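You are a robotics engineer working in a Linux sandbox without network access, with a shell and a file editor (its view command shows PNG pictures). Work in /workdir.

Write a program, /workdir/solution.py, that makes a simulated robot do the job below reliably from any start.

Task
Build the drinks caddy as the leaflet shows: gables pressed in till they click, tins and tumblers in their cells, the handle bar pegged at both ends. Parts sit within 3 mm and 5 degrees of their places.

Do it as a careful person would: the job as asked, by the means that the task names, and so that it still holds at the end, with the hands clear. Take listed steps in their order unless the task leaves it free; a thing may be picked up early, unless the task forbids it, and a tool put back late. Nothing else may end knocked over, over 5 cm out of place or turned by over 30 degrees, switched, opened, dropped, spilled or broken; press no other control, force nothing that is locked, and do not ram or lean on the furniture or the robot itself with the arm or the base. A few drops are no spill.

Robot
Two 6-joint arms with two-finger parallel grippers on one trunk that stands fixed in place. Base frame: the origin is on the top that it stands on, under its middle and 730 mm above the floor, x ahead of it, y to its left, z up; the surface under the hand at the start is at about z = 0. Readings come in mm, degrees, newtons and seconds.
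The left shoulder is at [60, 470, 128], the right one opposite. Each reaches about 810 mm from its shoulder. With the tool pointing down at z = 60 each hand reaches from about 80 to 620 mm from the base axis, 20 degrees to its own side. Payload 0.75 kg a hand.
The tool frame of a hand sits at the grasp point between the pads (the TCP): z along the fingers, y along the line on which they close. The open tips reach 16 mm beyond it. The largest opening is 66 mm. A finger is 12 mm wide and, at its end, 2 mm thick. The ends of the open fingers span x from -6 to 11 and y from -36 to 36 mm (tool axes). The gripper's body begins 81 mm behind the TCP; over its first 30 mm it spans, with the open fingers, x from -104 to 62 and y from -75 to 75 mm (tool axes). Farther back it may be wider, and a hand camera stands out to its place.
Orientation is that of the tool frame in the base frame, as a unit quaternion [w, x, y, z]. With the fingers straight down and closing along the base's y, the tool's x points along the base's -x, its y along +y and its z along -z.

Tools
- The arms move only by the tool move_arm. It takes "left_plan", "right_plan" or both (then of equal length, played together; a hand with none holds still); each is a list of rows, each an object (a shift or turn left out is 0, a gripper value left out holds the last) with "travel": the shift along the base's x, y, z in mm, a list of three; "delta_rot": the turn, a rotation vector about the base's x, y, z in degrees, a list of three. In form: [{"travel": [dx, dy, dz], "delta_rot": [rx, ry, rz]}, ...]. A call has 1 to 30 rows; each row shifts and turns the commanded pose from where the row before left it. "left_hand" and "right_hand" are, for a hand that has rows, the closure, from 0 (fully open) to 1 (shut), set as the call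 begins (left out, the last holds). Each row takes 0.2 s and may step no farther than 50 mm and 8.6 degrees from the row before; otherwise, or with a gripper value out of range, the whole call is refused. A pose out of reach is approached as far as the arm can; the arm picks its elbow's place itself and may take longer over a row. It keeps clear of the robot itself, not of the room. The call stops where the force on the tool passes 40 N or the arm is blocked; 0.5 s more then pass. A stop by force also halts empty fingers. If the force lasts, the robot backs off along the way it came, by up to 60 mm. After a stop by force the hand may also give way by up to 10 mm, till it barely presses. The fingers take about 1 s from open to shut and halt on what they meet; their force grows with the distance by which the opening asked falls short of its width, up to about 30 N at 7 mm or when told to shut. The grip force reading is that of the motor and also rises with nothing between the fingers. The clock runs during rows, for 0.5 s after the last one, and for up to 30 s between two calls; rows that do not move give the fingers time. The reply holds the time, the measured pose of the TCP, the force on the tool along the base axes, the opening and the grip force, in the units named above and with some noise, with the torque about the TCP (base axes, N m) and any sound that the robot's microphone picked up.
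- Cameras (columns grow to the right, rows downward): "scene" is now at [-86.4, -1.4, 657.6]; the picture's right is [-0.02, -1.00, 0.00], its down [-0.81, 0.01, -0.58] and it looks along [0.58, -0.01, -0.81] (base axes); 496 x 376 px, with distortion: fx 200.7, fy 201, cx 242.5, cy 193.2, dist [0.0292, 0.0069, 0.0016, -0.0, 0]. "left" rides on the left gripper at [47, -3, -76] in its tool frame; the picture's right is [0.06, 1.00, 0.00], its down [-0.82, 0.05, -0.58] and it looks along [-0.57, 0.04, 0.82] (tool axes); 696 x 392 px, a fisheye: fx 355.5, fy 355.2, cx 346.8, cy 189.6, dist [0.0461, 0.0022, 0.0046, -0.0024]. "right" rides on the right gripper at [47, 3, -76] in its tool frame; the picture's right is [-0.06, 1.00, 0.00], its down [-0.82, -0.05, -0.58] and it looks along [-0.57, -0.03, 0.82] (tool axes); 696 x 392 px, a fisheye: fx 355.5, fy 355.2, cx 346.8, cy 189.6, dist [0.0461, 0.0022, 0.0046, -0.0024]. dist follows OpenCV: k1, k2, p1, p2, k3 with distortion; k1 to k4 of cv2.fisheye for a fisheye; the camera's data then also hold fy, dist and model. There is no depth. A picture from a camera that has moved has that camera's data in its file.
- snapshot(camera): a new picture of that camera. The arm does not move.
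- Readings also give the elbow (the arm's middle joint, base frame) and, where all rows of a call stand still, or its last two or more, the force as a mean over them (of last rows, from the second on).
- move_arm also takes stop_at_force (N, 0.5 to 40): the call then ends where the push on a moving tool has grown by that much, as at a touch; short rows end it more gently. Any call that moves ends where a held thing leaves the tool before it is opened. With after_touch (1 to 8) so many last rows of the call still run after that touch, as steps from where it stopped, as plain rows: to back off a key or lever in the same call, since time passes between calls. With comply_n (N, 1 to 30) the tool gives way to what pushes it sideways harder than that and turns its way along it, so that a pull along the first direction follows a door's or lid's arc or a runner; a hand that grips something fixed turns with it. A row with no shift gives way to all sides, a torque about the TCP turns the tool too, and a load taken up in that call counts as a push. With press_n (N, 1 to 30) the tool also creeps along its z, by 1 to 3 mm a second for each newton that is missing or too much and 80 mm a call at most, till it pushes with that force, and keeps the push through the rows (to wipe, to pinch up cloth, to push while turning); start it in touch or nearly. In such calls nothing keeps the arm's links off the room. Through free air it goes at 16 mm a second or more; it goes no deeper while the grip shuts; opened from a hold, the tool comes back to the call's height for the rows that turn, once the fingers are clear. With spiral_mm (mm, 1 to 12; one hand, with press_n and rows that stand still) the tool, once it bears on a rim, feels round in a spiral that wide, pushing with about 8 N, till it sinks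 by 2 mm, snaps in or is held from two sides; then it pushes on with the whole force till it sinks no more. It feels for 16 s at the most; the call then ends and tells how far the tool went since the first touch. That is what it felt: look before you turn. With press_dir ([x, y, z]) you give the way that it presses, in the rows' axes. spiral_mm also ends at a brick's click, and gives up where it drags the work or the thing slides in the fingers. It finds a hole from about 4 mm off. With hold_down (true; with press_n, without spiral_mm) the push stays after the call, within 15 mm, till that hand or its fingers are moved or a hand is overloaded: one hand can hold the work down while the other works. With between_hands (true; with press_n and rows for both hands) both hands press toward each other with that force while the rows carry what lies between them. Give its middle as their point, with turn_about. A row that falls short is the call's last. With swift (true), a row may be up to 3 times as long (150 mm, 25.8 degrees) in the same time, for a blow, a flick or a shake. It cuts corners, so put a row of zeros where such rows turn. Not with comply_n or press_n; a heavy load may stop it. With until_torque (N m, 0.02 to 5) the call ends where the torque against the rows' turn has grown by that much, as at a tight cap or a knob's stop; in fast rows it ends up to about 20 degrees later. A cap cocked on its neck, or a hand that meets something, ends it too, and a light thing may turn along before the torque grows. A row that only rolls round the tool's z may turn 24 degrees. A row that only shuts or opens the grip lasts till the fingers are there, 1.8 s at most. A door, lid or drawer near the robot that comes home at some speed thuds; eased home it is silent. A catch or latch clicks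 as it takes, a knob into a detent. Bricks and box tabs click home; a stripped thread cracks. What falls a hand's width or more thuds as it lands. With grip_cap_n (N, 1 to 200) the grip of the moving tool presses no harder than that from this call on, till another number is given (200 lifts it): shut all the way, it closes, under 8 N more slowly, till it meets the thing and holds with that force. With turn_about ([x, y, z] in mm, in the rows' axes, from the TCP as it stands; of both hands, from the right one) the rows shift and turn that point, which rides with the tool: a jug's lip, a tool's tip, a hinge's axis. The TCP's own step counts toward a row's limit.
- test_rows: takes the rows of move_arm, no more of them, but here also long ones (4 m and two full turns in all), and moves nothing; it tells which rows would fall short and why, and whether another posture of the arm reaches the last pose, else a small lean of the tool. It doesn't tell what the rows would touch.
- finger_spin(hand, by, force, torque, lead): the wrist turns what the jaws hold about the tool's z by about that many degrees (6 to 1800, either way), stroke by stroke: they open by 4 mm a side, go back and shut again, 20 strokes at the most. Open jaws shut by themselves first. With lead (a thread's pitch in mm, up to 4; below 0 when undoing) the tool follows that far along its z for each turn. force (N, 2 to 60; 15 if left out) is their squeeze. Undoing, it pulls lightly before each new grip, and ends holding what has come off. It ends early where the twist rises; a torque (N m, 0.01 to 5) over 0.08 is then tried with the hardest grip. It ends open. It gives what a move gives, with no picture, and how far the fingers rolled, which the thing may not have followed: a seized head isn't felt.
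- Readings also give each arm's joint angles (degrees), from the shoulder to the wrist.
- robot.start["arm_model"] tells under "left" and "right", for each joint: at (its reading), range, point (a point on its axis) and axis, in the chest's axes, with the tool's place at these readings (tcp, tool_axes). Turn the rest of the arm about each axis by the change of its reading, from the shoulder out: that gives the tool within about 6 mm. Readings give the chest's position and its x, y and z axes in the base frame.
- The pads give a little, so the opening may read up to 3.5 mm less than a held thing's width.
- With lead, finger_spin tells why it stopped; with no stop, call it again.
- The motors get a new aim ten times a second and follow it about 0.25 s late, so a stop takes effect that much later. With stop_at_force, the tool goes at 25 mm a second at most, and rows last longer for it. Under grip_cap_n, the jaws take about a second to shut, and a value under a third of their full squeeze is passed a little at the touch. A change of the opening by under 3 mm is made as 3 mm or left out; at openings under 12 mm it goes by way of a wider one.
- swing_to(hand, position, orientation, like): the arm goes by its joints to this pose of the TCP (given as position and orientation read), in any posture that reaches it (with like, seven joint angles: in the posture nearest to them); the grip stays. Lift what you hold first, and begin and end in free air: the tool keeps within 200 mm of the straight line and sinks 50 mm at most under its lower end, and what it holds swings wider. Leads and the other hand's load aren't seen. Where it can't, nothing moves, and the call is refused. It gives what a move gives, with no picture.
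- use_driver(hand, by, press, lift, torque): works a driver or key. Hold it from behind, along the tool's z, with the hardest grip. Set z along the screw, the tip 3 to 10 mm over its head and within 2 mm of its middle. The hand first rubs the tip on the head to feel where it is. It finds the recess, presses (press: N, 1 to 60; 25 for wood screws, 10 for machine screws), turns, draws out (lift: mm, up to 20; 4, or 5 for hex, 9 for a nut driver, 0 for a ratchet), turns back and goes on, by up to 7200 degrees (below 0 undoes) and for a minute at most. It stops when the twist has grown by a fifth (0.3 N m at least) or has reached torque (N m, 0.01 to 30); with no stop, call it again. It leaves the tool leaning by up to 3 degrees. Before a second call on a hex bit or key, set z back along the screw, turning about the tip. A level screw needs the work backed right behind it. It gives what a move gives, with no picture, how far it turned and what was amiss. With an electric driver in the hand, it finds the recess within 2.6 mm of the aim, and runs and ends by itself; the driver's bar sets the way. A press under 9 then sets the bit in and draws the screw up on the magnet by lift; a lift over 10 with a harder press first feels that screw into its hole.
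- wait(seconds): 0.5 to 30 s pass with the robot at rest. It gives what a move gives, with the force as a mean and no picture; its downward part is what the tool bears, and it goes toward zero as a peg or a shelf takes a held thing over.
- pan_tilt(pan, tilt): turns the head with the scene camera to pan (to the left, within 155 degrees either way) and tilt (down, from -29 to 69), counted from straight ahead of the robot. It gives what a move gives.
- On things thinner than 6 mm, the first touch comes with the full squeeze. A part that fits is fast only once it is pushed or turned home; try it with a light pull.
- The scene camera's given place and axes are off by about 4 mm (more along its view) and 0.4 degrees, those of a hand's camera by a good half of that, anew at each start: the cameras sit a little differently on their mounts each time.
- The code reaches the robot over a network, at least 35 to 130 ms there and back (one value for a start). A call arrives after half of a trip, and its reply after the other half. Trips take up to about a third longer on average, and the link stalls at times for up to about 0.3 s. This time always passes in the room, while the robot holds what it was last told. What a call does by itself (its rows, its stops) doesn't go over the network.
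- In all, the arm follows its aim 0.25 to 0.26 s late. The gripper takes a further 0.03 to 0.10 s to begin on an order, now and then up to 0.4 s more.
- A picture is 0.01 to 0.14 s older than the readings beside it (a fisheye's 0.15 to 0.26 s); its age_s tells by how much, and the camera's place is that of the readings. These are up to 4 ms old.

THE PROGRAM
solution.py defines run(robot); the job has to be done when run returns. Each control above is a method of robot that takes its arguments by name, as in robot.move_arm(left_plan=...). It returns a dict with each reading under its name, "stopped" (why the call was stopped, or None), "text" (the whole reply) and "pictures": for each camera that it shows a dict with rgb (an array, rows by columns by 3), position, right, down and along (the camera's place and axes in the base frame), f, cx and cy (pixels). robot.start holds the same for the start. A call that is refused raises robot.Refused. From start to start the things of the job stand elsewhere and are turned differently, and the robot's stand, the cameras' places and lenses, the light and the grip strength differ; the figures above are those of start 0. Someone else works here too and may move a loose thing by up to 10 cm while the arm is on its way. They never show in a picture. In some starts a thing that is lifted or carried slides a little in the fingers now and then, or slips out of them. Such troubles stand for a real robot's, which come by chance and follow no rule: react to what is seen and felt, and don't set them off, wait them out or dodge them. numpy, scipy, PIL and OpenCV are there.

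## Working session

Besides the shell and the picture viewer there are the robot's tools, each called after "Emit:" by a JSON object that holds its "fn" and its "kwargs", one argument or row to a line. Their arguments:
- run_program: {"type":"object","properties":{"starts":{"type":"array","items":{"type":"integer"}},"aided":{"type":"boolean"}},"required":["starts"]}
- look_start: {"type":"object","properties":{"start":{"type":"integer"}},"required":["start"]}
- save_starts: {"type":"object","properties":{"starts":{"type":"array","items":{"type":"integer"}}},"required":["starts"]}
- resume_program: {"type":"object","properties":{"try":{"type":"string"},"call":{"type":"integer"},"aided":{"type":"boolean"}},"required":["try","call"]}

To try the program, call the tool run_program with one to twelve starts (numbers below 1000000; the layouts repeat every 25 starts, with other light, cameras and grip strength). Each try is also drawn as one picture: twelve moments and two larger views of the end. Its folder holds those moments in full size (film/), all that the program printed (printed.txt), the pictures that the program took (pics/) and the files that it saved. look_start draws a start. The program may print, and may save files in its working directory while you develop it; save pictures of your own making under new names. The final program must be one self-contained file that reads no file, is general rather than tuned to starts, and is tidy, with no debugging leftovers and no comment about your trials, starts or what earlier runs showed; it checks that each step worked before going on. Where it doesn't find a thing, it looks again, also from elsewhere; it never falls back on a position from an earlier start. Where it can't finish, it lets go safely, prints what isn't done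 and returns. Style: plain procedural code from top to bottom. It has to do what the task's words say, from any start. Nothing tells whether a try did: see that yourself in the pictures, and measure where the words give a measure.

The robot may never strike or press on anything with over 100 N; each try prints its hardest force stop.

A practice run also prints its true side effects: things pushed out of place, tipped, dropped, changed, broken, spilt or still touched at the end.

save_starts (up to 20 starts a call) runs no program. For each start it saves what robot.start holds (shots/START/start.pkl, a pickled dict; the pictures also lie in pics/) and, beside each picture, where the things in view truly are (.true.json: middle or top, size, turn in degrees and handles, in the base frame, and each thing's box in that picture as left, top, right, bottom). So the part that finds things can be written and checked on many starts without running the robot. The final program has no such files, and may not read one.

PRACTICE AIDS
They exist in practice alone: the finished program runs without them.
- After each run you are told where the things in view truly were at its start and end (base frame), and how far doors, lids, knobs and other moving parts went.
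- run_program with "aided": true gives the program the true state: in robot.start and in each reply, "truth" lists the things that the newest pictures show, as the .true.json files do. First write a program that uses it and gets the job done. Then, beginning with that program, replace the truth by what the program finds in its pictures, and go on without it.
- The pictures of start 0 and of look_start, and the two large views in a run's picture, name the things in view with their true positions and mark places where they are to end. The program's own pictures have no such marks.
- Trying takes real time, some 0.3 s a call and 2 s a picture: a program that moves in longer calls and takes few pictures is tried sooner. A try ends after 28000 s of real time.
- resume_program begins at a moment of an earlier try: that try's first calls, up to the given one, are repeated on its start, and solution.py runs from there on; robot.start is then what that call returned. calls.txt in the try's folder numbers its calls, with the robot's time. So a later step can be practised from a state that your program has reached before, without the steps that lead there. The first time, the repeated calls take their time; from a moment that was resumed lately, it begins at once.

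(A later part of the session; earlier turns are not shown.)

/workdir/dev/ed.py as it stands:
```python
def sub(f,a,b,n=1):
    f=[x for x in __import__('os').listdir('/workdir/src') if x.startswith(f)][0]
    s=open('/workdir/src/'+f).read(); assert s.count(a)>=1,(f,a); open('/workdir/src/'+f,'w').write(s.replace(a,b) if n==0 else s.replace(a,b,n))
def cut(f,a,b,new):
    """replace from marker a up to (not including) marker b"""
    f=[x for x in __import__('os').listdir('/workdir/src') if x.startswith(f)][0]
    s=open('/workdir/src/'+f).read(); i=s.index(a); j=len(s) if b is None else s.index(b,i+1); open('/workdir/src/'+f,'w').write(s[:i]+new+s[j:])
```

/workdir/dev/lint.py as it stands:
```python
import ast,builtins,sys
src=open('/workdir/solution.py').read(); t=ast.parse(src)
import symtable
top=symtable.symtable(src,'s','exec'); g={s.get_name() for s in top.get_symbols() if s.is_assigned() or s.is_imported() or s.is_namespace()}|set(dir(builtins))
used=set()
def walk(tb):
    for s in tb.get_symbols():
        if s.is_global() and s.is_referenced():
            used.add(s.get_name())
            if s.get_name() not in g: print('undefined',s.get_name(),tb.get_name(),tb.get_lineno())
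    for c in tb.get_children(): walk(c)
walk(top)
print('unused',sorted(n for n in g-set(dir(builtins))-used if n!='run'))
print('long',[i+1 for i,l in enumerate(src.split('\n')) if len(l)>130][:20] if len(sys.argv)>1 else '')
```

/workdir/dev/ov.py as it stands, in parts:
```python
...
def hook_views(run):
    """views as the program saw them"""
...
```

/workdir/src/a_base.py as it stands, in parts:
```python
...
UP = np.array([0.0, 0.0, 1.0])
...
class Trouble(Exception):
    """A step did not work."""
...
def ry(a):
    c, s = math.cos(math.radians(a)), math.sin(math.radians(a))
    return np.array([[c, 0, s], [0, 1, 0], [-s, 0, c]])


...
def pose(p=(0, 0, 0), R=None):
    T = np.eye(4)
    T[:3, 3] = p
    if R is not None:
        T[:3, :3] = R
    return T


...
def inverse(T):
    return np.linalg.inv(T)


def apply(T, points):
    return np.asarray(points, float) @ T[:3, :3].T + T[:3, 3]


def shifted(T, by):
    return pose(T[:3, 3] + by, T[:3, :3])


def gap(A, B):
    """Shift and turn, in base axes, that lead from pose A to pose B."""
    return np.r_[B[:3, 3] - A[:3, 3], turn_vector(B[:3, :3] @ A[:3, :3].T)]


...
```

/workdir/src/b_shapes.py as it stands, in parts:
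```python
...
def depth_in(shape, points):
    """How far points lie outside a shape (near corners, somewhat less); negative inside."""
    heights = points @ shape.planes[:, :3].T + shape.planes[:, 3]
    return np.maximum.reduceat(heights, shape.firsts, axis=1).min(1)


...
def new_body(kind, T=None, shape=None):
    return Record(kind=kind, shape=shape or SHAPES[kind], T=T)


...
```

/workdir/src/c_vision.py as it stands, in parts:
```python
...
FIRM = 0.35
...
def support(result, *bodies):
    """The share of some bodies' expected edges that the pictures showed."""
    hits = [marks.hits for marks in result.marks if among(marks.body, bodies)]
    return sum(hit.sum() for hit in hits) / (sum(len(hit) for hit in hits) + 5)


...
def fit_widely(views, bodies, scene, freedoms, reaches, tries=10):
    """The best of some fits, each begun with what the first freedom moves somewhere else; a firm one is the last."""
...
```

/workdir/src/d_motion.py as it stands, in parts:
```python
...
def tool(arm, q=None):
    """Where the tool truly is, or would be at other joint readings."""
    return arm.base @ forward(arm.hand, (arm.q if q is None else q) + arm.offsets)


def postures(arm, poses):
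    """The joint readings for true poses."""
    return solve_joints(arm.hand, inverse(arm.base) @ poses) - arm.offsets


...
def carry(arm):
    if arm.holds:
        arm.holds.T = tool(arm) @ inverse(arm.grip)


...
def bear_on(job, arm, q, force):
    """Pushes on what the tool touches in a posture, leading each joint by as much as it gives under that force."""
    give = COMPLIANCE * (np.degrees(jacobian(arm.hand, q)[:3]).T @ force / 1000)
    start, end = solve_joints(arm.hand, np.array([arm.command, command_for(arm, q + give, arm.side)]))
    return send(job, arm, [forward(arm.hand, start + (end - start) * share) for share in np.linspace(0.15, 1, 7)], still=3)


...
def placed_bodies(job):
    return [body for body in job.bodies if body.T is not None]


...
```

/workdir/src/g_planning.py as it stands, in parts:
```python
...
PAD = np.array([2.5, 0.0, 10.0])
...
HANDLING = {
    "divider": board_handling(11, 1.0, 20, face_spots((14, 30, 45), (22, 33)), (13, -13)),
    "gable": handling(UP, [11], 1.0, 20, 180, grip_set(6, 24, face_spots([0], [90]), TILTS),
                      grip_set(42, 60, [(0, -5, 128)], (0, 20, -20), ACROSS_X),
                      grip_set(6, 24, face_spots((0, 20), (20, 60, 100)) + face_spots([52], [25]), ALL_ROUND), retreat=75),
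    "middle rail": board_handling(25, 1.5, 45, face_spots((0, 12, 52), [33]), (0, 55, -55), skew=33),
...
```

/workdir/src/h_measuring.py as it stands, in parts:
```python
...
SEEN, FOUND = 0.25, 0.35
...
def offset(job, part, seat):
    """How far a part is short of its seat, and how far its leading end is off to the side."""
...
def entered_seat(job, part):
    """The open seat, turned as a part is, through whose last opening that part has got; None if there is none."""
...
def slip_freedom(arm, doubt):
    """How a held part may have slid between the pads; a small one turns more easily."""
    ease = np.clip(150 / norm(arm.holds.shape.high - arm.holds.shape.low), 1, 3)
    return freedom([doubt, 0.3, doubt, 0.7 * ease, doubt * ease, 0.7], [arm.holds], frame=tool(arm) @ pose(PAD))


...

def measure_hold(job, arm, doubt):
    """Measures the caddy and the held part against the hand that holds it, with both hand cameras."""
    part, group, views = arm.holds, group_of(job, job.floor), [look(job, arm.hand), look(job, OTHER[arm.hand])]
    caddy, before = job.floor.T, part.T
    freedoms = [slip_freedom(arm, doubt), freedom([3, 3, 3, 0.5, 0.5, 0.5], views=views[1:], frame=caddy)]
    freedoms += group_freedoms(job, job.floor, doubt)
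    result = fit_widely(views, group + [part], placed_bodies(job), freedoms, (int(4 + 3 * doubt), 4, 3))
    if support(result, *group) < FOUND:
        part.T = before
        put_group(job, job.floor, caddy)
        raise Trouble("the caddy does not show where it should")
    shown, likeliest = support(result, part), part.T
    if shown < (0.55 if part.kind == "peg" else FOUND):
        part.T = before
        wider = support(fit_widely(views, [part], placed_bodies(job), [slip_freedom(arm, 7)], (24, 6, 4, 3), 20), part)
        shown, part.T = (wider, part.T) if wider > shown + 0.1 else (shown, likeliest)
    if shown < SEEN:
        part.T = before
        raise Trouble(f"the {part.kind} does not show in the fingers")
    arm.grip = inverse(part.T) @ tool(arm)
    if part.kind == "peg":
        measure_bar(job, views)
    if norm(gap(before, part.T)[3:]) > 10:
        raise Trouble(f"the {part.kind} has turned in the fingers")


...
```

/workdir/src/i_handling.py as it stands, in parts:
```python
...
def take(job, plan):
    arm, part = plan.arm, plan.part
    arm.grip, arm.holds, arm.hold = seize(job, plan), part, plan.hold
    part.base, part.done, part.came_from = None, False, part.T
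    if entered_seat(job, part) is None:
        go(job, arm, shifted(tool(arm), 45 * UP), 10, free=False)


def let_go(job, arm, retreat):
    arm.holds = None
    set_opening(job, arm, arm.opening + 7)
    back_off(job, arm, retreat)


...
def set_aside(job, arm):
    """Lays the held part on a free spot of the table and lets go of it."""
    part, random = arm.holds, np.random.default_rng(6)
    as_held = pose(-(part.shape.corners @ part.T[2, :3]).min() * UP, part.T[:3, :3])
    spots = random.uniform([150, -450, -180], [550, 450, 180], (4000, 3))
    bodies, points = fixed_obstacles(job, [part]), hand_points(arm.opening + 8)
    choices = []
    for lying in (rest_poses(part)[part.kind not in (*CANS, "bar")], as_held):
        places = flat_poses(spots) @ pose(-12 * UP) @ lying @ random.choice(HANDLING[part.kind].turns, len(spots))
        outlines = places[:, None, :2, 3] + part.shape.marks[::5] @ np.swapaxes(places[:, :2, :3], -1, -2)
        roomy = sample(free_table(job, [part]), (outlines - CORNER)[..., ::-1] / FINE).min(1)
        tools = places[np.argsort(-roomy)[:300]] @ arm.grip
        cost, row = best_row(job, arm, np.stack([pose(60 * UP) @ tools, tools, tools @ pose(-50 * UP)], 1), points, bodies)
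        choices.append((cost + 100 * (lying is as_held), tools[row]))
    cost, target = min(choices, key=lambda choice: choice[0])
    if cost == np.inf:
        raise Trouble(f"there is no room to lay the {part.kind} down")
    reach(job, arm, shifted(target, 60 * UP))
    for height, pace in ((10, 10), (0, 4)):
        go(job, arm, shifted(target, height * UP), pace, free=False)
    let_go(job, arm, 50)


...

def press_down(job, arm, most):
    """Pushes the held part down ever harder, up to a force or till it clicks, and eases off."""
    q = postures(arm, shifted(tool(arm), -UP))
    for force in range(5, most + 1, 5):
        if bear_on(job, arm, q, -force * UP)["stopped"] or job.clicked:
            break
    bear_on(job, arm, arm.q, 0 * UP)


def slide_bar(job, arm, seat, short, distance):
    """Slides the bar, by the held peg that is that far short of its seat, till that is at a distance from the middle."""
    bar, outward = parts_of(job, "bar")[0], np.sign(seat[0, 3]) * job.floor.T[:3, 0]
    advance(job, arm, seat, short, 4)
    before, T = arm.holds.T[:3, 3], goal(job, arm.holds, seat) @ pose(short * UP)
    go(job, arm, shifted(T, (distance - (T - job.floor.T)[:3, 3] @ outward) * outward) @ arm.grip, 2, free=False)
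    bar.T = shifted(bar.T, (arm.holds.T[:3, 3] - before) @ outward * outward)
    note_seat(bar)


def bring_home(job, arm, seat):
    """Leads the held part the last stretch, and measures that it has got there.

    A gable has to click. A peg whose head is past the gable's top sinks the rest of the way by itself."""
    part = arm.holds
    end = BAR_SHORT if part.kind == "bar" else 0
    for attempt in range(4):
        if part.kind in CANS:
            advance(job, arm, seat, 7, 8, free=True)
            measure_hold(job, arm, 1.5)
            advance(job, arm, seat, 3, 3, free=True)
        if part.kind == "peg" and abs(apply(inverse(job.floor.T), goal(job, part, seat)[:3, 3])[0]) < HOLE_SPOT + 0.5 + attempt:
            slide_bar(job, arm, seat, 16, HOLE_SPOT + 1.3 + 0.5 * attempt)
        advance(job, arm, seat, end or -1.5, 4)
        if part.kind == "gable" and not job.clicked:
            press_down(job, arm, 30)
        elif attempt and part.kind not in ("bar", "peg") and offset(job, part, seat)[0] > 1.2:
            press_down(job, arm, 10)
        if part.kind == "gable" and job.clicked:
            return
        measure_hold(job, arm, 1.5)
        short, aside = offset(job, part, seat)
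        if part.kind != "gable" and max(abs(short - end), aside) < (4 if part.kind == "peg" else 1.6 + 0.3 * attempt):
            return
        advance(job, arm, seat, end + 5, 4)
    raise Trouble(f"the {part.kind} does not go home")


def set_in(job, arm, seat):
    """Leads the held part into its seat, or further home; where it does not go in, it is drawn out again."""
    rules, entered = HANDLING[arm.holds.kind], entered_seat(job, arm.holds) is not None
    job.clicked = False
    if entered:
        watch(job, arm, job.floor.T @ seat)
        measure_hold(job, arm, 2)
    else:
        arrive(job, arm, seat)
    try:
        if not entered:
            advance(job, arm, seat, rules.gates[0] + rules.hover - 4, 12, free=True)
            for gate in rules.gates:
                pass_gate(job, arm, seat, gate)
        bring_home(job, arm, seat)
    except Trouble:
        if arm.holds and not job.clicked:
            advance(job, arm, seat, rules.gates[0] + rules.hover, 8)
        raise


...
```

```bash
cd /workdir && ./tl 043_start130 "TROUBLE" 14 40 | cut -c1-170; cat dev/ov.py | head -40
```

```text
[130 311] held moved [-0 -0.1 0.1 0.4 -0.2 -0 ] floor [0.3 -0.5 0.2] 
[133 315] fit 41 confirm fl:90 di:73 di:75 all:86 err 1.3 firm 0.78
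[133 315] after [250 0 68]
[133 315] ==== gable
[133 315] plan (left, 25) 1.1s
[135 320] fit 42 confirm pl:45 ga:68 ga:85 all:66 err 1.8 firm 0.56
[137 323] fit 43 confirm pl:25 ga:83 ga:60 all:58 err 0.6 firm 0.35
[137 323] grasp gable left 6 [147.3 289.6 21.2] lean 0 tool [-0.64 -0.29 -0.71]
[142 332] got [0.6 -0 1 0 0 0 ] 5.1
[146 343] fit 44 check_caddy fl:84 di:76 di:70 all:83 err 1.2 firm 0.75
[149 345] fit 45 confirm fl:93 di:87 di:71 all:84 err 0.8 firm 0.64
[152 348] fit 46 measure_hold ga:6 all:53 err 0.6 firm 0.01
[152 348] fit 47 measure_hold ga:5 all:5 err 0.8 firm 0.02
[152 348] TROUBLE gable the gable does not show in the fingers [set_in, arrive, measure_hold, measure_hold]
[152 348] ==== gable
[154 352] fit 48 check_caddy fl:86 di:73 di:65 all:82 err 1.2 firm 0.76
[156 352] fit 49 confirm fl:88 di:91 di:72 all:85 err 0.5 firm 0.60
[159 355] fit 50 measure_hold ga:6 all:53 err 0.6 firm 0.01
[159 355] fit 51 measure_hold ga:7 all:7 err 0.7 firm 0.03
[159 355] TROUBLE gable the gable does not show in the fingers [set_in, arrive, measure_hold, measure_hold]
[159 355] ==== gable
[161 361] fit 52 check_caddy fl:87 di:74 di:68 all:84 err 1.0 firm 0.79
[163 361] fit 53 confirm fl:87 di:90 di:69 all:83 err 0.4 firm 0.59
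[164 363] STOP stopped in row 5 (left hand): the force on the tool passed its limit at 40 N (the readings are from after the stop); the commanded pose
[164 363] TROUBLE gable the left arm was stopped on its way [set_in, arrive, travel]
[170 382] ==== gable
[170 382] plan (left, 25) 1.1s
[173 390] fit 54 confirm pl:58 ga:71 all:65 err 2.5 firm 0.49
[175 396] fit 55 confirm pl:41 ga:84 all:53 err 1.7 firm 0.31
[175 396] fit 56 confirm pl:43 ga:84 all:55 err 0.2 firm 0.33
[175 396] grasp gable left 6 [129.6 330.6 19.9] lean 0 tool [-0.64 -0.29 -0.71]
[180 408] got [0.4 0 -0.4 0 0.1 0 ] 5.1
[184 424] fit 57 check_caddy fl:88 di:69 di:62 all:81 err 1.0 firm 0.76
[187 429] fit 58 confirm fl:92 di:89 di:78 all:89 err 0.8 firm 0.81
[190 431] fit 59 measure_hold ga:83 all:86 err 0.9 firm 0.55
[190 431] held moved [-0.6 0 -1.1 0.2 -0 -0.3] floor [-0.7 -0.3 0.1] 
[191 433] at 27 [-0 1.6 27.6 0.3 0.2 -0.3] [-0.3 -0.4 3 ]
[192 434] at 19 [-0.2 -0.7 18.8 0.1 -0 -0 ] [-0.2 -0.2 4 ]
[194 434] fit 60 measure_hold ga:84 all:86 err 1.0 firm 0.69
[194 434] held moved [0.3 -0 -0.1 -0 0.1 0.1] floor [0.4 0.1 -0.1] 
import sys; sys.path.insert(0,'/workdir/dev')
from dbg import *
exec(source())
def draw(view,bodies,scale=2,col=(0,255,255)):
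    im=cv2.resize(view.rgb.clip(0,255).astype(np.uint8),None,fx=scale,fy=scale,interpolation=cv2.INTER_CUBIC)
    eye=view.T[:3,3]
    for b in bodies:
        s=b.shape; p=apply(b.T,s.marks); r=unit(p-eye); f1=((s.one@b.T[:3,:3].T)*r).sum(1)<0; f2=((s.two@b.T[:3,:3].T)*r).sum(1)<0
        ok=np.where((s.one*s.two).sum(1)>.9,f1!=f2,f1|f2)
        d=cast(bodies,eye,r)[0]; ok&=d>np.linalg.norm(p-eye,axis=1)-1
        for u in project(view,p[ok]):
            if abs(u).max()<3000: cv2.circle(im,tuple(int(c) for c in np.round(((u+.5)*scale-.5)*16)),14,col,-1,cv2.LINE_AA,4)
    return im[::-1,::-1].copy() if view.fisheye else im
import json
KIND={'caddy floor':'floor','handle bar':'bar','handle peg':'peg','orange powder tin':'orange tin','lemon powder tin':'lemon tin','berry powder tin':'berry tin','steel tumbler':'tumbler'}
def from_truth(things,racks=True):
    out=[]; seen=set()
    for t in things:
        k=KIND.get(t['name'],t['name']); c=np.array(t['centre'],float)
        if k not in SHAPES or (k,tuple(c)) in seen: continue
        seen.add((k,tuple(c)))
        R=rz(t['yaw']+(90 if k in('divider','gable') else 0)); s=SHAPES[k]
        b=new_body(k,pose(c-R@((s.low+s.high)/2),R)); b.tilt=t['tilt']; out.append(b)
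    if racks:
        m=[b for b in out if b.kind=='middle rail']; sr=[b for b in out if b.kind=='side rail']
        if m and sr:
            T=m[0].T.copy(); T[2,3]=0
            if apply(inverse(T),sr[0].T[:3,3])[1]>0: T=T@pose(R=rz(180))
            out.append(new_body('rail rack',T))
        d=sorted([b for b in out if b.kind=='divider'],key=lambda b:b.T[1,3])
        if len(d)==2:
            T=d[0].T.copy(); T[2,3]=0
            if T[1,1]<0: T=T@pose(R=rz(180))
            out.append(new_body('plate rack',T@pose([0,67.5,0])))
    return out
def shot(s):
    S=pickle.load(open(f'/workdir/shots/{s}/start.pkl','rb')); th=[]
    for c in ['scene','left','right']: th+=json.load(open(f'/workdir/shots/{s}/pics/000_{c}.true.json'))['things']
    return S,from_truth(th)
SHOTS=list(range(30))+list(range(50,55))+list(range(75,80))
```

```bash
cd /workdir && sed -n 40,120p dev/ov.py; cat dev/dbg.py | head -60; ls runs | tail -30 | tr '\n' ' '; df -h /workdir | tail -1
```

```text
SHOTS=list(range(30))+list(range(50,55))+list(range(75,80))
def show(view,res,scale=2,gain=1.3):
    im=cv2.resize((view.rgb*gain).clip(0,255).astype(np.uint8),None,fx=scale,fy=scale,interpolation=cv2.INTER_CUBIC)
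    for m in res.marks:
        if m.view is view:
            for u,h in zip(project(view,m.points),m.hits):
                cv2.circle(im,tuple(int(c) for c in np.round(((u+.5)*scale-.5)*16)),14,(0,255,255) if h else (255,0,255),-1,cv2.LINE_AA,4)
    return im[::-1,::-1].copy() if view.fisheye else im
CAL={'left':([0.73,-0.07,-0.14,-1.58,0.9,0.03],[-0.39,-1.07,0.51,-0.34,0.1,0.08]),'right':([-0.69,-0.21,0.12,1.51,-0.07,-2.66],[-1.1,0.49,-0.14,-0.3,0.04,0.04])}
def log_views(run,cal=CAL):
    L=load(run); out=[]; tag=''
    for n,k,r in L:
        if n=='note': tag=k.get('tag','')
        if 'left_position' in r: last=r
        if n=='snapshot':
            h=k['camera']; P=r['pictures'][h]; Ts={g:forward(g,read_joints(g,last)+cal[g][0]) for g in HANDS}; scr=[]
            for g in HANDS: scr+=gripper_bodies(Ts[g],last[g+'_grip_width'])[:2 if g==h else 3]
            T=given_pose(P) if h=='scene' else Ts[h]@inverse(forward(h,read_joints(h,last)))@given_pose(P)@twist(np.array(cal[h][1]))
            v=new_view(h,P,T,scr); v.tag=tag; v.tools=Ts; out.append(v)
    return out
def hook_views(run):
    """views as the program saw them"""
    L=load(run); out=[]
    for i,(n,k,r) in enumerate(L):
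        if n=='note' and 'screens' in k:
            h,P=list(L[i-1][2]['pictures'].items())[0]; scr=[]
            for g in HANDS: scr+=arm_bodies(Record(hand=g,q=k['qs'][g],offsets=0,base=k.get('bases',{}).get(g,np.eye(4)),opening=k['op'][g]))[:2 if g==h else 9]
            v=new_view(h,P,k['T'],scr); v.raw=P; v.rgb=v.rgb*(k['gain'] if np.ndim(k['gain']) else 1); v.k=k; v.who=k['who']; v.call=sum(1 for x in L[1:i] if x[0]!='note'); out.append(v)
    return out
def top_view(v,z=0,res=3,xr=(-250,850),yr=(-800,900)):
    x,y=np.meshgrid(np.arange(xr[1],xr[0],-res),np.arange(yr[1],yr[0],-res),indexing='ij'); u=project(v,np.stack([x,y,0*x+z],-1))
    im=(sample(v.rgb,u)*in_picture(v,u)[...,None]).clip(0,255).astype(np.uint8)
    for a in range(-200,xr[1],100): im[int((xr[1]-a)/res),::3]=255
    for a in range(yr[0]//100*100+100,yr[1],100): im[::3 if a else 1,int((yr[1]-a)/res)]=255
    return im
def truth_job(s):
    S,B=shot(s); job=new_job(Record(start=S)); B=list(B)
    for b in job.bodies:
        if b.base is None:
            m=[x for x in B if x.kind==b.kind]
            if m: b.T=m[0].T; B=[x for x in B if x is not m[0]]
    for b in job.bodies:
        if b.base is not None: b.T=b.base.T@b.seat
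    scr=[b for a in job.arms.values() for b in arm_bodies(a)]
    v=new_view('scene',S['pictures']['scene'],given_pose(S['pictures']['scene']),scr+[new_body('post',np.eye(4),POST)]); g=table_gains(v,placed_bodies(job)); v.rgb*=1 if g is None else g
    map_room(job,[v]); job.walls=np.array([750,max(590,job.walls[1]),900]); job.view=v; job.margin=15
    return job
def cp(f):
    j=pickle.load(open('/workdir/runs/'+f+'.pkl','rb'))
    for b in j.bodies: b.shape=SHAPES[b.kind]
    return j
_cp=cp
def cp(f):
    import glob
    j=_cp(glob.glob('/workdir/runs/'+f.replace('/','*/')+'.pkl')[0][14:-4])
    for a in j.arms.values():
        if a.holds: a.hold=HANDLING[a.holds.kind].sets[a.hold]
    return j
def why(job,arm,q,points=None):
    points=hand_points(arm.opening,arm.holds,arm.grip) if points is None else points
    r=[(round(clearance(NOWHERE,arm,[q],points,[b]),1),b.kind) for b in obstacles(job,arm)]+[(round(clearance(job,arm,[q],points,[]),1),'room')]
    return sorted(r)[:3]
import pickle,time,sys,os
import numpy as np, cv2
np.set_printoptions(suppress=True,linewidth=200,precision=2)
class Log:
    def __init__(s,robot):
        s.r=robot; s.f=open('log.pkl','wb'); s.start=robot.start; s.Refused=robot.Refused; s.n=0
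        s.put('start',{},robot.start)
    def put(s,n,k,r):
        r=dict(r); r['pictures']={c:dict(p,rgb=cv2.imencode('.png',p['rgb'],[cv2.IMWRITE_PNG_COMPRESSION,1])[1]) for c,p in r.get('pictures',{}).items()}
        pickle.dump((n,k,r),s.f); s.f.flush()
    def note(s,**k): s.put('note',k,{})
    def __getattr__(s,n):
        def f(**k):
            r=s.last=getattr(s.r,n)(**k); s.put(n,k,r); s.n+=1
            return r
        return f
def load(run):
    f=open(f'{run}/log.pkl','rb'); out=[]
    while True:
        try: n,k,r=pickle.load(f)
        except (EOFError,pickle.UnpicklingError): return out
        for p in r['pictures'].values(): p['rgb']=cv2.imdecode(p['rgb'],1)
        out.append((n,k,r))
def source(parts=None):
    d='/workdir/src/'
    return ''.join(open(d+f).read() for f in sorted(os.listdir(d)) if f.endswith('.py') and (parts is None or f[0] in parts))
def sheet(ims,cols,name,scale=1):
    ims=[cv2.resize(i,None,fx=scale,fy=scale,interpolation=cv2.INTER_AREA if scale<1 else cv2.INTER_CUBIC) for i in ims]
    H=max(i.shape[0] for i in ims); W=max(i.shape[1] for i in ims)
    ims=[np.pad(i,((0,H-i.shape[0]),(0,W-i.shape[1]),(0,0))) for i in ims]
    while len(ims)%cols: ims.append(0*ims[0])
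    cv2.imwrite('/workdir/v/'+name+'.png',np.vstack([np.hstack(ims[i:i+cols]) for i in range(0,len(ims),cols)])[...,::-1])
041_start118 041_start119 041_start120 041_start121 041_start122 041_start123 041_start124 042_start109 042_start110 042_start112 042_start114 042_start118 042_start119 042_start122 042_start124 042_start131 042_start133 042_start141 043_start125 043_start126 043_start127 043_start128 043_start129 043_start130 043_start132 043_start136 043_start138 043_start140 043_start142 043_start145 /dev/vda        252G   14G   68G  17% /
```

```bash
cd /workdir && cat > /tmp/e1.py <<'EOF'
import sys; sys.path.insert(0,'/workdir/dev')
from ed import *
# 1
sub('i_','''    part.base, part.done, part.came_from = None, False, part.T
    if entered''','''    part.base, part.done, part.came_from = None, False, part.T
    carry(arm)
    if entered''')
# 2
cut('i_','def press_down','def slide_bar','''def press_down(job, arm, seat, most):
    """Pushes the held part down ever harder, up to a force or till it is home, and eases off."""
    part, q = arm.holds, postures(arm, shifted(tool(arm), -UP))
    for force in range(5, most + 1, 5):
        stopped = bear_on(job, arm, q, -force * UP)["stopped"]
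        if stopped or (job.clicked if part.kind == "gable" else offset(job, part, seat)[0] < -0.5):
            break
    bear_on(job, arm, arm.q, 0 * UP)


''')
sub('i_','press_down(job, arm, 30)','press_down(job, arm, seat, 30)')
sub('i_','press_down(job, arm, 10)','press_down(job, arm, seat, 10 * attempt)')
sub('i_','''    """Leads the held part into its seat, or further home; where it does not go in, it is drawn out again."""''','''    """Leads the held part into its seat, or further home; where it does not get in, it is drawn back."""''')
sub('i_','''        if arm.holds and not job.clicked:
            advance''','''        if arm.holds and entered_seat(job, arm.holds) is None:
            advance''')
sub('i_','''    """Lays the held part on a free spot of the table and lets go of it."""
    part, random = arm.holds, np.random.default_rng(6)
''','''    """Lays the held part on a free spot of the table, unless it is in its seat's opening, and lets go of it."""
    part, random = arm.holds, np.random.default_rng(6)
    if entered_seat(job, part) is not None:
        return let_go(job, arm, HANDLING[part.kind].retreat)
''')
# 3
sub('h_','def measure_hold(job, arm, doubt):','''def find_in_fingers(job, arm, views, least):
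    """Where the held part shows best, with at least some support, however it has slid or swung; None if nowhere."""
    part, pad, found = arm.holds, tool(arm) @ pose(PAD), [(least, None)]
    before, held = part.T, pose(-PAD) @ inverse(arm.grip)
    for angle in sorted(range(-84, 85, 12), key=abs):
        part.T = pad @ pose(R=ry(angle)) @ held
        result = fit_widely(views, [part], placed_bodies(job), [slip_freedom(arm, 7)], (24, 6, 4, 3), 1 if angle else 20)
        found.append((support(result, part) - 0.1 * bool(angle), part.T))
        if result.firmness > FIRM:
            break
    part.T = before
    return max(found, key=lambda item: item[0])[1]


def measure_hold(job, arm, doubt):''')
cut('h_','    shown, likeliest = support(result, part), part.T','    arm.grip = inverse(part.T) @ tool(arm)\n    if part.kind == "peg"','''    shown = support(result, part)
    doubtful = shown < (0.55 if part.kind == "peg" else FOUND)
    if doubtful and (better := find_in_fingers(job, arm, views, max(SEEN, shown + 0.1))) is not None:
        part.T = better
    elif shown < SEEN:
        part.T = before
        raise Trouble(f"the {part.kind} does not show in the fingers")
''')
EOF
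python /tmp/e1.py && python dev/lint.py; cat > /tmp/t1.py <<'EOF'
import sys; sys.path.insert(0,'/workdir/dev')
from ov import *
import glob
def mk(v):
    job=Record(bodies=[new_body(k,T) for k,T in v.k['bodies'] if T is not None])
    arm=Record(hand=v.camera,q=v.k['qs'][v.camera],offsets=0,base=v.k['bases'][v.camera])
    T=tool(arm); pad=apply(T,PAD)
    c=[(depth_in(b.shape,apply(inverse(b.T),pad[None]))[0],i) for i,b in enumerate(job.bodies)]
    arm.holds=job.bodies[min(c)[1]]; arm.grip=inverse(arm.holds.T)@T
    return job,arm
for run in sys.argv[1:]:
    V=hook_views('/workdir/runs/'+run); out=[]
    for v in V:
        if v.who=='arrive':
            job,arm=mk(v); part=arm.holds; T0=part.T; t=time.time()
            r=fit_widely([v],[part],placed_bodies(job),[slip_freedom(arm,4)],(16,4,3),2); s=support(r,part); part.T=T0
            o='%s %d/%d'%(part.kind[:3],100*s,100*r.firmness)
            if s<FOUND:
                T=find_in_fingers(job,arm,[v],max(SEEN,s+0.1)); o+=' [%s %.0fs]'%(None if T is None else gap(inverse(tool(arm))@T0,inverse(tool(arm))@T).round(),time.time()-t)
            out.append(o)
    print(run,', '.join(out))
EOF
python /tmp/t1.py 043_start130 043_start125 043_start127 043_start138
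```

```text
unused ['FINGER', 'FINGERTIP', 'RIM_SECTION', 'angle']
long 
043_start130 div 82/81, div 67/51, gab 13/0 [[-79.   0.  35.   0. -49.   0.] 1s], gab 14/0 [[-78.   1.  36.  -0. -48.   0.] 1s], gab 4/0 [[-80.   2.  32.  -1. -48.   1.] 1s], gab 86/31
043_start125 div 69/29, div 54/7, gab 71/17, gab 74/22, mid 77/72, sid 88/88, sid 83/81, ora 40/18, lem 75/68, ber 63/33, tum 79/71, tum 84/79, tum 79/61, bar 83/62, peg 56/9, peg 71/46
043_start127 div 58/16, div 60/47, gab 65/3, gab 50/3, mid 80/59, sid 89/89, sid 89/89, ora 35/0, lem 57/36, ber 56/25, tum 81/73, tum 87/87, tum 77/39, bar 76/51, peg 66/7, peg 56/33
043_start138 div 72/52, div 68/34, gab 52/5, gab 50/3, mid 50/0, mid 80/70, sid 83/83, sid 85/85, ora 34/14 [None 2s], lem 67/36, ber 16/0 [None 1s], ber 16/0 [None 1s]
```

```bash
cd /workdir && grep -n "tin" src/b_shapes.py; grep -n "def misses_near" -B3 -A22 src/*.py | cut -d- -f3- | cut -c1-170; ./tl 043_start138 "TROUBLE" 4 22; ls runs/043_start138/fits | tail -40 | tr '\n' ' '
```

```text
103:    "orange tin": make_shape("orange", TIN),
104:    "lemon tin": make_shape("yellow", TIN),
105:    "berry tin": make_shape("purple", TIN),
113:        for kind in ("orange tin", "lemon tin", "berry tin")}
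145:            continue
    body.T = T


src/f_finding.py:48:def misses_near(job, kind, T):
    """How often a thing that was taken for a part of a kind has come to nothing about there."""
    return sum(other == kind and norm(T[:2, 3] - spot) < 25 for other, spot in job.empty_spots)


def distrust(job, body):
    job.empty_spots += [(body.kind, body.T[:2, 3])] * (body.kind in SEATS)
    lose(job, body)


def candidates(job, body, views, low, high, count=1):
    """Poses and merits at which a loose thing, standing as it should, may be."""
    group = group_of(job, body)
    parts = [new_body(part.kind, rest_pose(body) @ (np.eye(4) if part is body else part.seat), TELLING.get(part.kind))
             for part in sorted(group, key=lambda part: part.shape.colour == "wood")]
    heights = apply(parts[0].T, parts[0].shape.corners)[:, 2]
    known = [other for other in placed_bodies(job) if not among(other, group)]
    found = hunt(views, parts, [*low[:2], heights.min()], [*high[:2], heights.max()], known, count=count)
    return [(T @ rest_pose(body), merit) for T, merit in found if not misses_near(job, body.kind, T)]


def mirrors_table(view, T):
    """Whether the side of a tumbler at that pose has the table's colour, as polished steel has."""
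[229 468] fit 60 check_caddy all:71 err 0.6 firm 0.61
[232 475] fit 61 confirm all:68 err 1.2 firm 0.59
[235 478] fit 62 measure_hold mi:83 all:68 err 3.9 firm 0.76
[235 478] held moved [2.6 -0 16.3 -0.1 0.7 0.2] floor [-1.1 -0.3 0.2] 
[235 478] TROUBLE middle rail the middle rail has slid in the fingers [set_in, arrive]
[235 478] ==== middle rail
[237 482] fit 63 check_caddy all:70 err 0.5 firm 0.62
[239 482] fit 64 confirm all:70 err 1.2 firm 0.63
[242 486] fit 65 measure_hold mi:86 all:71 err 1.4 firm 0.71
[242 486] held moved [0 -0 0.1 -0 -0.1 0 ] floor [-0.5 0.3 0.1] 
[243 489] at 66 [-0.2 0.7 66.4 0.1 0.4 0.3] [-2.8 -9.7 -1 ]
[244 492] at 33 [-1.5 -0.4 30.5 0.1 0.1 0.1] [0.4 3.3 3.6]
[246 492] fit 66 measure_hold mi:74 all:69 err 1.5 firm 0.53
[246 492] held moved [0.1 0 -0.2 0.6 -0 0 ] floor [-0.2 -0.2 0.1] 
[247 493] at 29.5 [-1.6 -1.1 28.6 -0.3 0.4 -0.1] [-1.2 -6.2 1.1]
[248 494] at 27 [1.3 -0.1 27.7 0.2 -0.2 -0.1] [0.4 3.8 3.1]
[249 496] at 19 [0.5 -0.9 20.6 -0 -0.2 -0 ] [-1.3 -3.6 1.3]
[250 498] at -1.5 [0.8 -0.3 2 0 -0.2 0.1] [0.7 1.2 4.3]
[252 498] fit 67 measure_hold mi:64 all:69 err 1.7 firm 0.41
[252 498] held moved [-0.1 0.1 0.6 -0.2 0.1 0 ] floor [-0 0.2 -0.1] 
[255 503] fit 68 confirm all:87 err 1.6 firm 0.81
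[255 503] after [216 58 -118]
131_0_miss.jpg 131_1_miss.jpg 132_0_miss.jpg 132_1_miss.jpg 133_0_miss.jpg 133_1_miss.jpg 134_0_miss.jpg 134_1_miss.jpg 135_0_miss.jpg 135_1_miss.jpg 136_0_miss.jpg 136_1_miss.jpg 137_0_miss.jpg 137_1_miss.jpg 138_0_miss.jpg 138_1_miss.jpg 139_0_miss.jpg 139_1_miss.jpg 140_0_miss.jpg 140_1_miss.jpg 141_0_miss.jpg 141_1_miss.jpg 142_0_miss.jpg 142_1_miss.jpg 143_0_miss.jpg 143_1_miss.jpg 144_0_miss.jpg 144_1_miss.jpg 145_0_miss.jpg 145_1_miss.jpg 146_0_miss.jpg 146_1_miss.jpg 147_0_miss.jpg 147_1_miss.jpg 148_0_miss.jpg 148_1_miss.jpg 149_0_miss.jpg 149_1_miss.jpg 150_0_miss.jpg 150_1_miss.jpg 
```

```bash
cd /workdir && sed -n 60,118p src/b_shapes.py | cut -c1-160; ./tl 043_start138 "TROUBLE berry" 8 26; sed -n 68,107p src/f_finding.py
```

```text
    return pieces


def floor_pieces():
    strips = [box(-117, 117, a, b, -12, 0) for a, b in ((-83, -45.3), (-20.7, 20.7), (45.3, 83))]
    ends = [-117] + [x + side * 3.3 for x in (-99, -33, 33, 99) for side in (-1, 1)] + [117]
    return strips + [box(a, b, y - 12.3, y + 12.3, -12, 0) for a, b in zip(ends[::2], ends[1::2]) for y in (-33, 33)]


def cheeks(length, slots):
    return [box(-length / 2, length / 2, y + side * 3.6, y + side * 8.8, 10, 30) for y in slots for side in (-1, 1)]


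HOLE_SPOT, HOLE_HEIGHT = 111.0, 128.0


def bar_pieces():
    """A square bar with tapered ends, and a ring of wedges round each of its holes."""
    ways = np.array([rz(angle)[:, 0] for angle in np.linspace(0, 360, 17)])
    rim, outline = 3.3 * ways, 8 * ways / np.abs(ways).max(1, keepdims=True)
    end = [np.vstack([box(119, 122, -8, 8, -8, 8), box(126, 126, -6, 6, -6, 6)])]
    end += [np.array([p + [HOLE_SPOT, 0, z] for p in (*rim[i:i + 2], *outline[i:i + 2]) for z in (-8, 8)]) for i in range(16)]
    return [box(-103, 103, -8, 8, -8, 8)] + [piece * [side, 1, 1] for piece in end for side in (-1, 1)]


TABS = [box(x - 12, x + 12, -3, 3, -11, 0) for x in (-33, 33)]
NECK = [slab((-40, 50), (40, 50), (-21, 119.5), (21, 119.5)),
        box(-21, -8.5, -3, 3, 119.5, 136.5), box(8.5, 21, -3, 3, 119.5, 136.5),
        slab((-21, 136.5), (21, 136.5), (-21, 139), (21, 139), (-13, 147), (13, 147))]
PLATE_SLOTS = (-67.5, -22.5, 22.5, 67.5)
RAIL_SLOTS = (0, -45, -90)
RIM_SECTION = ((25.0, 76), (25.9, 76), (25.9, 83.4), (27.2, 83.4))
TIN = [round_piece((26.5, 4), (26.5, 88)), box(-1, 1, -1, 1, 0, 4)]  # a stub stands for the unpainted foot
TUMBLER_RIM = [np.array([rz(angle + side) @ [r, 0, z] for side in (0, 15) for r, z in RIM_SECTION]) for angle in range(0, 360, 15)]
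SHAPES = {
    "floor": make_shape("wood", floor_pieces()),
    "divider": make_shape("wood", notched(162, (-66, 0, 66), True) + TABS),
    "gable": make_shape("red", notched(162, (-66, 66), True) + TABS + NECK),
    "middle rail": make_shape("wood", notched(190, (-33, 33), False)),
    "side rail": make_shape("blue", notched(230, (-99, -33, 33, 99), False)),
    "bar": make_shape("brown", bar_pieces()),
    "peg": make_shape("peg", [round_piece((8, 0), (8, 23), (7.8, 24), (7.2, 25), (6.2, 25.7), (5, 26), sides=16),
                              round_piece((1.5, -26), (2.6, -23), (3, -19), (3, 0), sides=16)], 2.0),
    "orange tin": make_shape("orange", TIN),
    "lemon tin": make_shape("yellow", TIN),
    "berry tin": make_shape("purple", TIN),
    "tumbler": make_shape("steel", [round_piece((22, 0), (25.9, 76))] + TUMBLER_RIM, 3.5),
    "plate rack": make_shape("wood", [box(-60, 60, -82.5, 82.5, 0, 10)] + cheeks(110, PLATE_SLOTS), 8.0),
    "rail rack": make_shape("wood", [box(-90, 90, -105, 65, 0, 10), box(-50, 50, 37.5, 62.5, 10, 40)]
                            + cheeks(170, RAIL_SLOTS), 8.0),
}
MOUTH = make_shape("dark steel", [round_piece((25.5, 83.5), (25.5, 84))])
LIDS = {kind: make_shape(SHAPES[kind].colour, [round_piece((26.5, 64), (26.5, 88))])
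        for kind in ("orange tin", "lemon tin", "berry tin")}
TELLING = dict(LIDS, tumbler=MOUTH)
FINGER_SECTIONS = np.array([(-29, 30, 4, 25, -70), (-29, 30, 4, 25, -52), (-16, 17, 0, 15, -22), (-2.5, 9, 0, 2.5, 16.5)])
FINGER = np.vstack([box(*section, section[-1])[::2] for section in FINGER_SECTIONS])
FINGERS = [make_shape("dark", [FINGER * [1, side, 1]], 0) for side in (-1, 1)]
FINGERTIP = np.vstack([box(-1.56, 8.36, -0.07, 1.77, 15.6, 15.6), box(-11.6, 13.85, 2.72, 13.88, -12, -12)])[::2]
[391 750] seats [(lem, [0.4, -0.4, -0.1])]
[391 750] after [216 59 -118]
[391 750] ==== berry tin
[391 750] plan (left, 10) 0.1s
[393 757] fit 105 confirm be:50 all:50 err 0.7 firm 0.32
[393 757] fit 106 confirm be:57 all:57 err 0.2 firm 0.26
[395 760] fit 107 confirm be:0 all:0 err 0.0 firm 0.00
[395 760] TROUBLE berry tin the berry tin is gone from its place [pick_up, take, seize, confirm]
[399 767] patch [405 591 42] berry tin (([487., 619., 89]), ([0., 0., -1]))
[399 767] ==== berry tin
[399 767] plan (left, 64) 1.3s
[401 783] fit 108 confirm be:57 all:57 err 0.9 firm 0.39
[403 786] fit 109 confirm be:66 all:66 err 0.2 firm 0.61
[403 786] grasp berry tin left 50 [486.4 618.2 91.2] lean 180 tool [0.13 0.48 -0.87]
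[408 794] got [-0 -0.6 -0.2 -0.1 0 -0 ] 51.3
[409 796] handover from left to set 0 4 cost 61 meeting 1 [430 140 157]
[414 815] fit 110 measure_offer be:33 all:33 err 0.5 firm 0.02
[417 818] fit 111 measure_offer be:33 all:33 err 0.7 firm 0.00
[418 820] grasp berry tin right 53 [427.9 140.6 152.4] lean 59 tool [-0 1 -0.02]
[423 827] got [-0.5 0 -0.2 0 -0.1 0 ] 51.6
[427 838] fit 112 check_caddy all:66 err 0.8 firm 0.58
[430 850] fit 113 confirm all:73 err 0.4 firm 0.56
[433 852] fit 114 measure_hold be:17 all:62 err 0.6 firm 0.00
[433 852] fit 115 measure_hold be:17 all:17 err 0.3 firm 0.00
[433 852] TROUBLE berry tin the berry tin does not show in the fingers [set_in, arrive, measure_hold, measure_hold]
[433 852] ==== berry tin

def mirrors_table(view, T):
    """Whether the side of a tumbler at that pose has the table's colour, as polished steel has."""
    side = T[:3, 3] + 20 * unit((view.T[:3, 3] - T[:3, 3]) * [1, 1, 0]) + np.arange(0, 50, 8)[:, None] * UP
    return likeness(sample(view.rgb, project(view, side)), "table").mean() > 0.5


def find_standing(job, body, views, low, high):
    """Looks in one picture after another for a loose thing that stands as it should; tells whether it was found."""
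    group, best = group_of(job, body), (0.65, [None] * len(job.bodies))
    for view in views:
        for T, merit in candidates(job, body, [view], low, high, count=4 if body.kind in LIDS else 8):
            if body is job.floor and body.last_seen is not None and norm(gap(T, body.last_seen)[3:]) > 90:
                T = T @ pose(R=rz(180))
            if merit > (0.1 if body.shape.colour == "wood" else 0.37) and (body.kind != "tumbler" or mirrors_table(view, T)):
                put_group(job, body, T)
                score = merit + support(refine(job, body, [view], 5), *group)
                best = max(best, (score, [part.T for part in group]), key=lambda item: item[0])
        if best[0] > 0.85:
            break
    for part, T in zip(group, best[1]):
        part.T = T
    return body.T is not None


def scene_view(job, pan, tilt=58):
    take_reading(job, job.robot.pan_tilt(pan=pan, tilt=tilt))
    take_reading(job, job.robot.wait(seconds=0.5))
    return look(job, "scene")


def survey(job):
    """Looks with the head camera for what stands on the table and is not yet known; returns the pictures."""
    for arm in job.arms.values():
        park(job, arm)
    views = [scene_view(job, pan) for pan in (40, -40, 0)][::-1]
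    for body in job.bodies:
        if body.T is None and body.base is None and body.kind in STANDING:
            find_standing(job, body, views, *SEARCHED[body.kind in LIDS])
    return views
```

```bash
cd /workdir && ./tl 043_start136 "==== bar" -8 62 | cut -c1-130
```

```text
./tl: line 5: n--8: arithmetic syntax error in expression (error token is "8")
```

```bash
cd /workdir && ./tl 043_start136 "==== bar" 0 75 | cut -c1-130 | tail -62
```

```text
[652 1272] got [-1.6 0 3.1 0 0.6 -0 ] 14.8
[653 1274] handover from right to set 0 2 cost 65 meeting -3 [366 25 122]
[657 1282] fit 183 measure_offer ba:90 all:90 err 0.5 firm 0.41
[660 1285] fit 184 measure_offer ba:90 all:90 err 1.2 firm 0.23
[661 1287] grasp bar left 16 [365.4 25 119.8] lean 13 tool [-0.08 -0.54 -0.84]
[666 1294] got [-0.2 0 0.6 0 0.1 0 ] 15.3
[670 1304] fit 185 check_caddy all:71 err 0.8 firm 0.60
[673 1308] fit 186 confirm all:78 err 0.9 firm 0.73
[676 1311] fit 187 measure_hold ba:50 all:79 err 0.9 firm 0.42
[676 1311] held moved [1.3 0.2 -3.4 -0 -0.5 -0.2] floor [-0 0.7 0.7] 
[677 1313] at 244 [-242.5 -0 -0.6 -0.1 -0.1 0.1] [7.7 1.3 0.1]
[678 1314] at 236 [-236.5 0.1 -0 0.2 -0.1 0.1] [9.7 3 -0.3]
[680 1314] fit 188 measure_hold ba:47 all:77 err 1.0 firm 0.31
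[680 1314] held moved [0.4 0.1 -0.1 -0.1 0.1 -0 ] floor [1.2 -0.4 -0.6] 
[681 1322] at 232.5 [-232 -0.9 0.8 0.4 0.3 -0.2] [-3.4 1.6 -3.8]
[682 1323] at 230 [-229.6 0.4 0.5 0 0.1 0.1] [-0.6 0.9 2.8]
[683 1325] at 222 [-220.9 0.2 -0.6 -0.1 -0.2 0.1] [8 1.8 0 ]
[684 1331] at 38 [-38 -1.1 -0.3 -0.1 0.1 -0.2] [-6.2 7.2 -0.8]
[686 1331] fit 189 measure_hold ba:81 all:83 err 1.5 firm 0.55
[686 1331] held moved [-2.6 -0.1 0.6 0.4 0.2 0.8] floor [-1.6 -0.1 0.6] 
[687 1335] at 34.5 [-33.6 -0.5 -0.2 0.4 -0.2 -0.3] [8.8 -6.3 -0.3]
[688 1336] at 32 [-32.4 -1 0.2 0.3 -0.1 -0.3] [-2.8 6.3 -5.9]
[689 1338] at 24 [-23.7 -0.9 -0.4 0.6 -0.1 -0.4] [-4.3 7.1 -1.1]
[690 1340] at 3.0 [-1.9 -0.5 0.2 0.2 -0.4 -0.4] [-4.9 7 -1.2]
[692 1340] fit 190 measure_hold ba:80 all:82 err 1.2 firm 0.49
[692 1340] held moved [1.3 0.1 -0.3 0.1 -0.9 0.4] floor [0.1 -0.3 0.1] 
[693 1345] at 8.0 [-5.5 -1.4 -0.1 0.4 -0.1 -0.7] [5.8 -8.7 -1.1]
[694 1346] at 3.0 [-2.5 -1.5 0.5 0.7 -0.1 -0.5] [-3.1 5.5 -4.7]
[696 1346] fit 191 measure_hold ba:85 all:84 err 1.0 firm 0.57
[696 1346] held moved [0.6 0.1 -0.2 0 -0.7 -0.1] floor [-0 0.1 -0.1] 
[697 1349] at 8.0 [-6.6 -1.7 0.1 0.6 -0 -0.6] [4.1 -8.9 -2.9]
[698 1350] at 3.0 [-2.9 -1.6 -0.1 0.3 -0.2 -0.5] [-5.6 8.7 -1 ]
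[700 1350] fit 192 measure_hold ba:77 all:81 err 1.0 firm 0.45
[700 1350] held moved [-0.7 -0.1 0.1 0.2 -0.8 0.2] floor [-0.2 -0.3 -0.2] 
[701 1352] at 8.0 [-7 -2 -0.3 0.6 0 -0.6] [5.6 -6.8 -0.6]
[702 1353] at 3.0 [-2.1 -1.7 0.1 0.5 -0.1 -0.7] [-5.6 7.7 -0.7]
[704 1353] fit 193 measure_hold ba:80 all:83 err 1.3 firm 0.49
[704 1353] held moved [-0.4 -0.1 -0.1 0.3 -0.7 0.1] floor [-0.1 0.1 0.1] 
[705 1356] at 8.0 [-6.8 -1.8 0.6 0.4 -0.1 -0.6] [6.6 -6.6 -1.7]
[707 1364] at 248 [-246.7 1 0.3 0.3 -0.2 0.1] [-7.5 -3.2 -2.7]
[707 1364] TROUBLE bar the bar does not go home [set_in, bring_home]
[707 1364] ==== bar
[709 1366] fit 194 check_caddy all:70 err 0.8 firm 0.59
[711 1366] fit 195 confirm all:74 err 1.1 firm 0.70
[714 1370] fit 196 measure_hold ba:47 all:78 err 1.0 firm 0.41
[714 1370] held moved [0.3 0 -0.1 0.1 -0.4 -0 ] floor [-0.2 0.5 1 ] 
[715 1372] at 244 [-244.6 -0.5 -0.3 -0.2 -0 -0.1] [8.7 2.8 -1.3]
[716 1373] at 236 [-236.7 0.1 -0.8 -0.3 0.1 -0.1] [7.5 2 -0.5]
[718 1373] fit 197 measure_hold ba:47 all:78 err 0.9 firm 0.42
[718 1373] held moved [-0.1 -0 0 0.1 0 0 ] floor [0.2 0.5 0.5] 
[719 1377] at 232.5 [-232.4 0.9 -0.1 0.2 -0.1 0.2] [8.7 1.6 -0.8]
[720 1378] at 230 [-230 -0 0.8 0.3 -0.1 0.1] [8.4 3.8 0 ]
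[721 1380] at 222 [-224.7 1.5 -1.4 0.3 0.4 0.5] [10 9.1 0 ]
[722 1386] at 38 [-40.7 3.9 -1.6 -0.5 0.1 0.8] [-4.6 10.6 -0.4]
[724 1386] fit 198 measure_hold ba:76 all:25 err 2.2 firm 0.44
[725 1394] at 248 [-249 1.2 -0.6 0.1 0.1 0.3] [-7.1 -1.5 -2.8]
[725 1394] TROUBLE bar the caddy does not show where it should [set_in, pass_gate, measure_hold, measure_hold]
[725 1394] ==== bar
[727 1397] fit 199 check_caddy all:6 err 0.7 firm 0.02
[727 1397] TROUBLE bar the caddy is not where it was [set_in, arrive, check_caddy]
[744 1434] ==== bar
[744 1434] move_caddy [140 -163 -128] [140 -163 -128]
```

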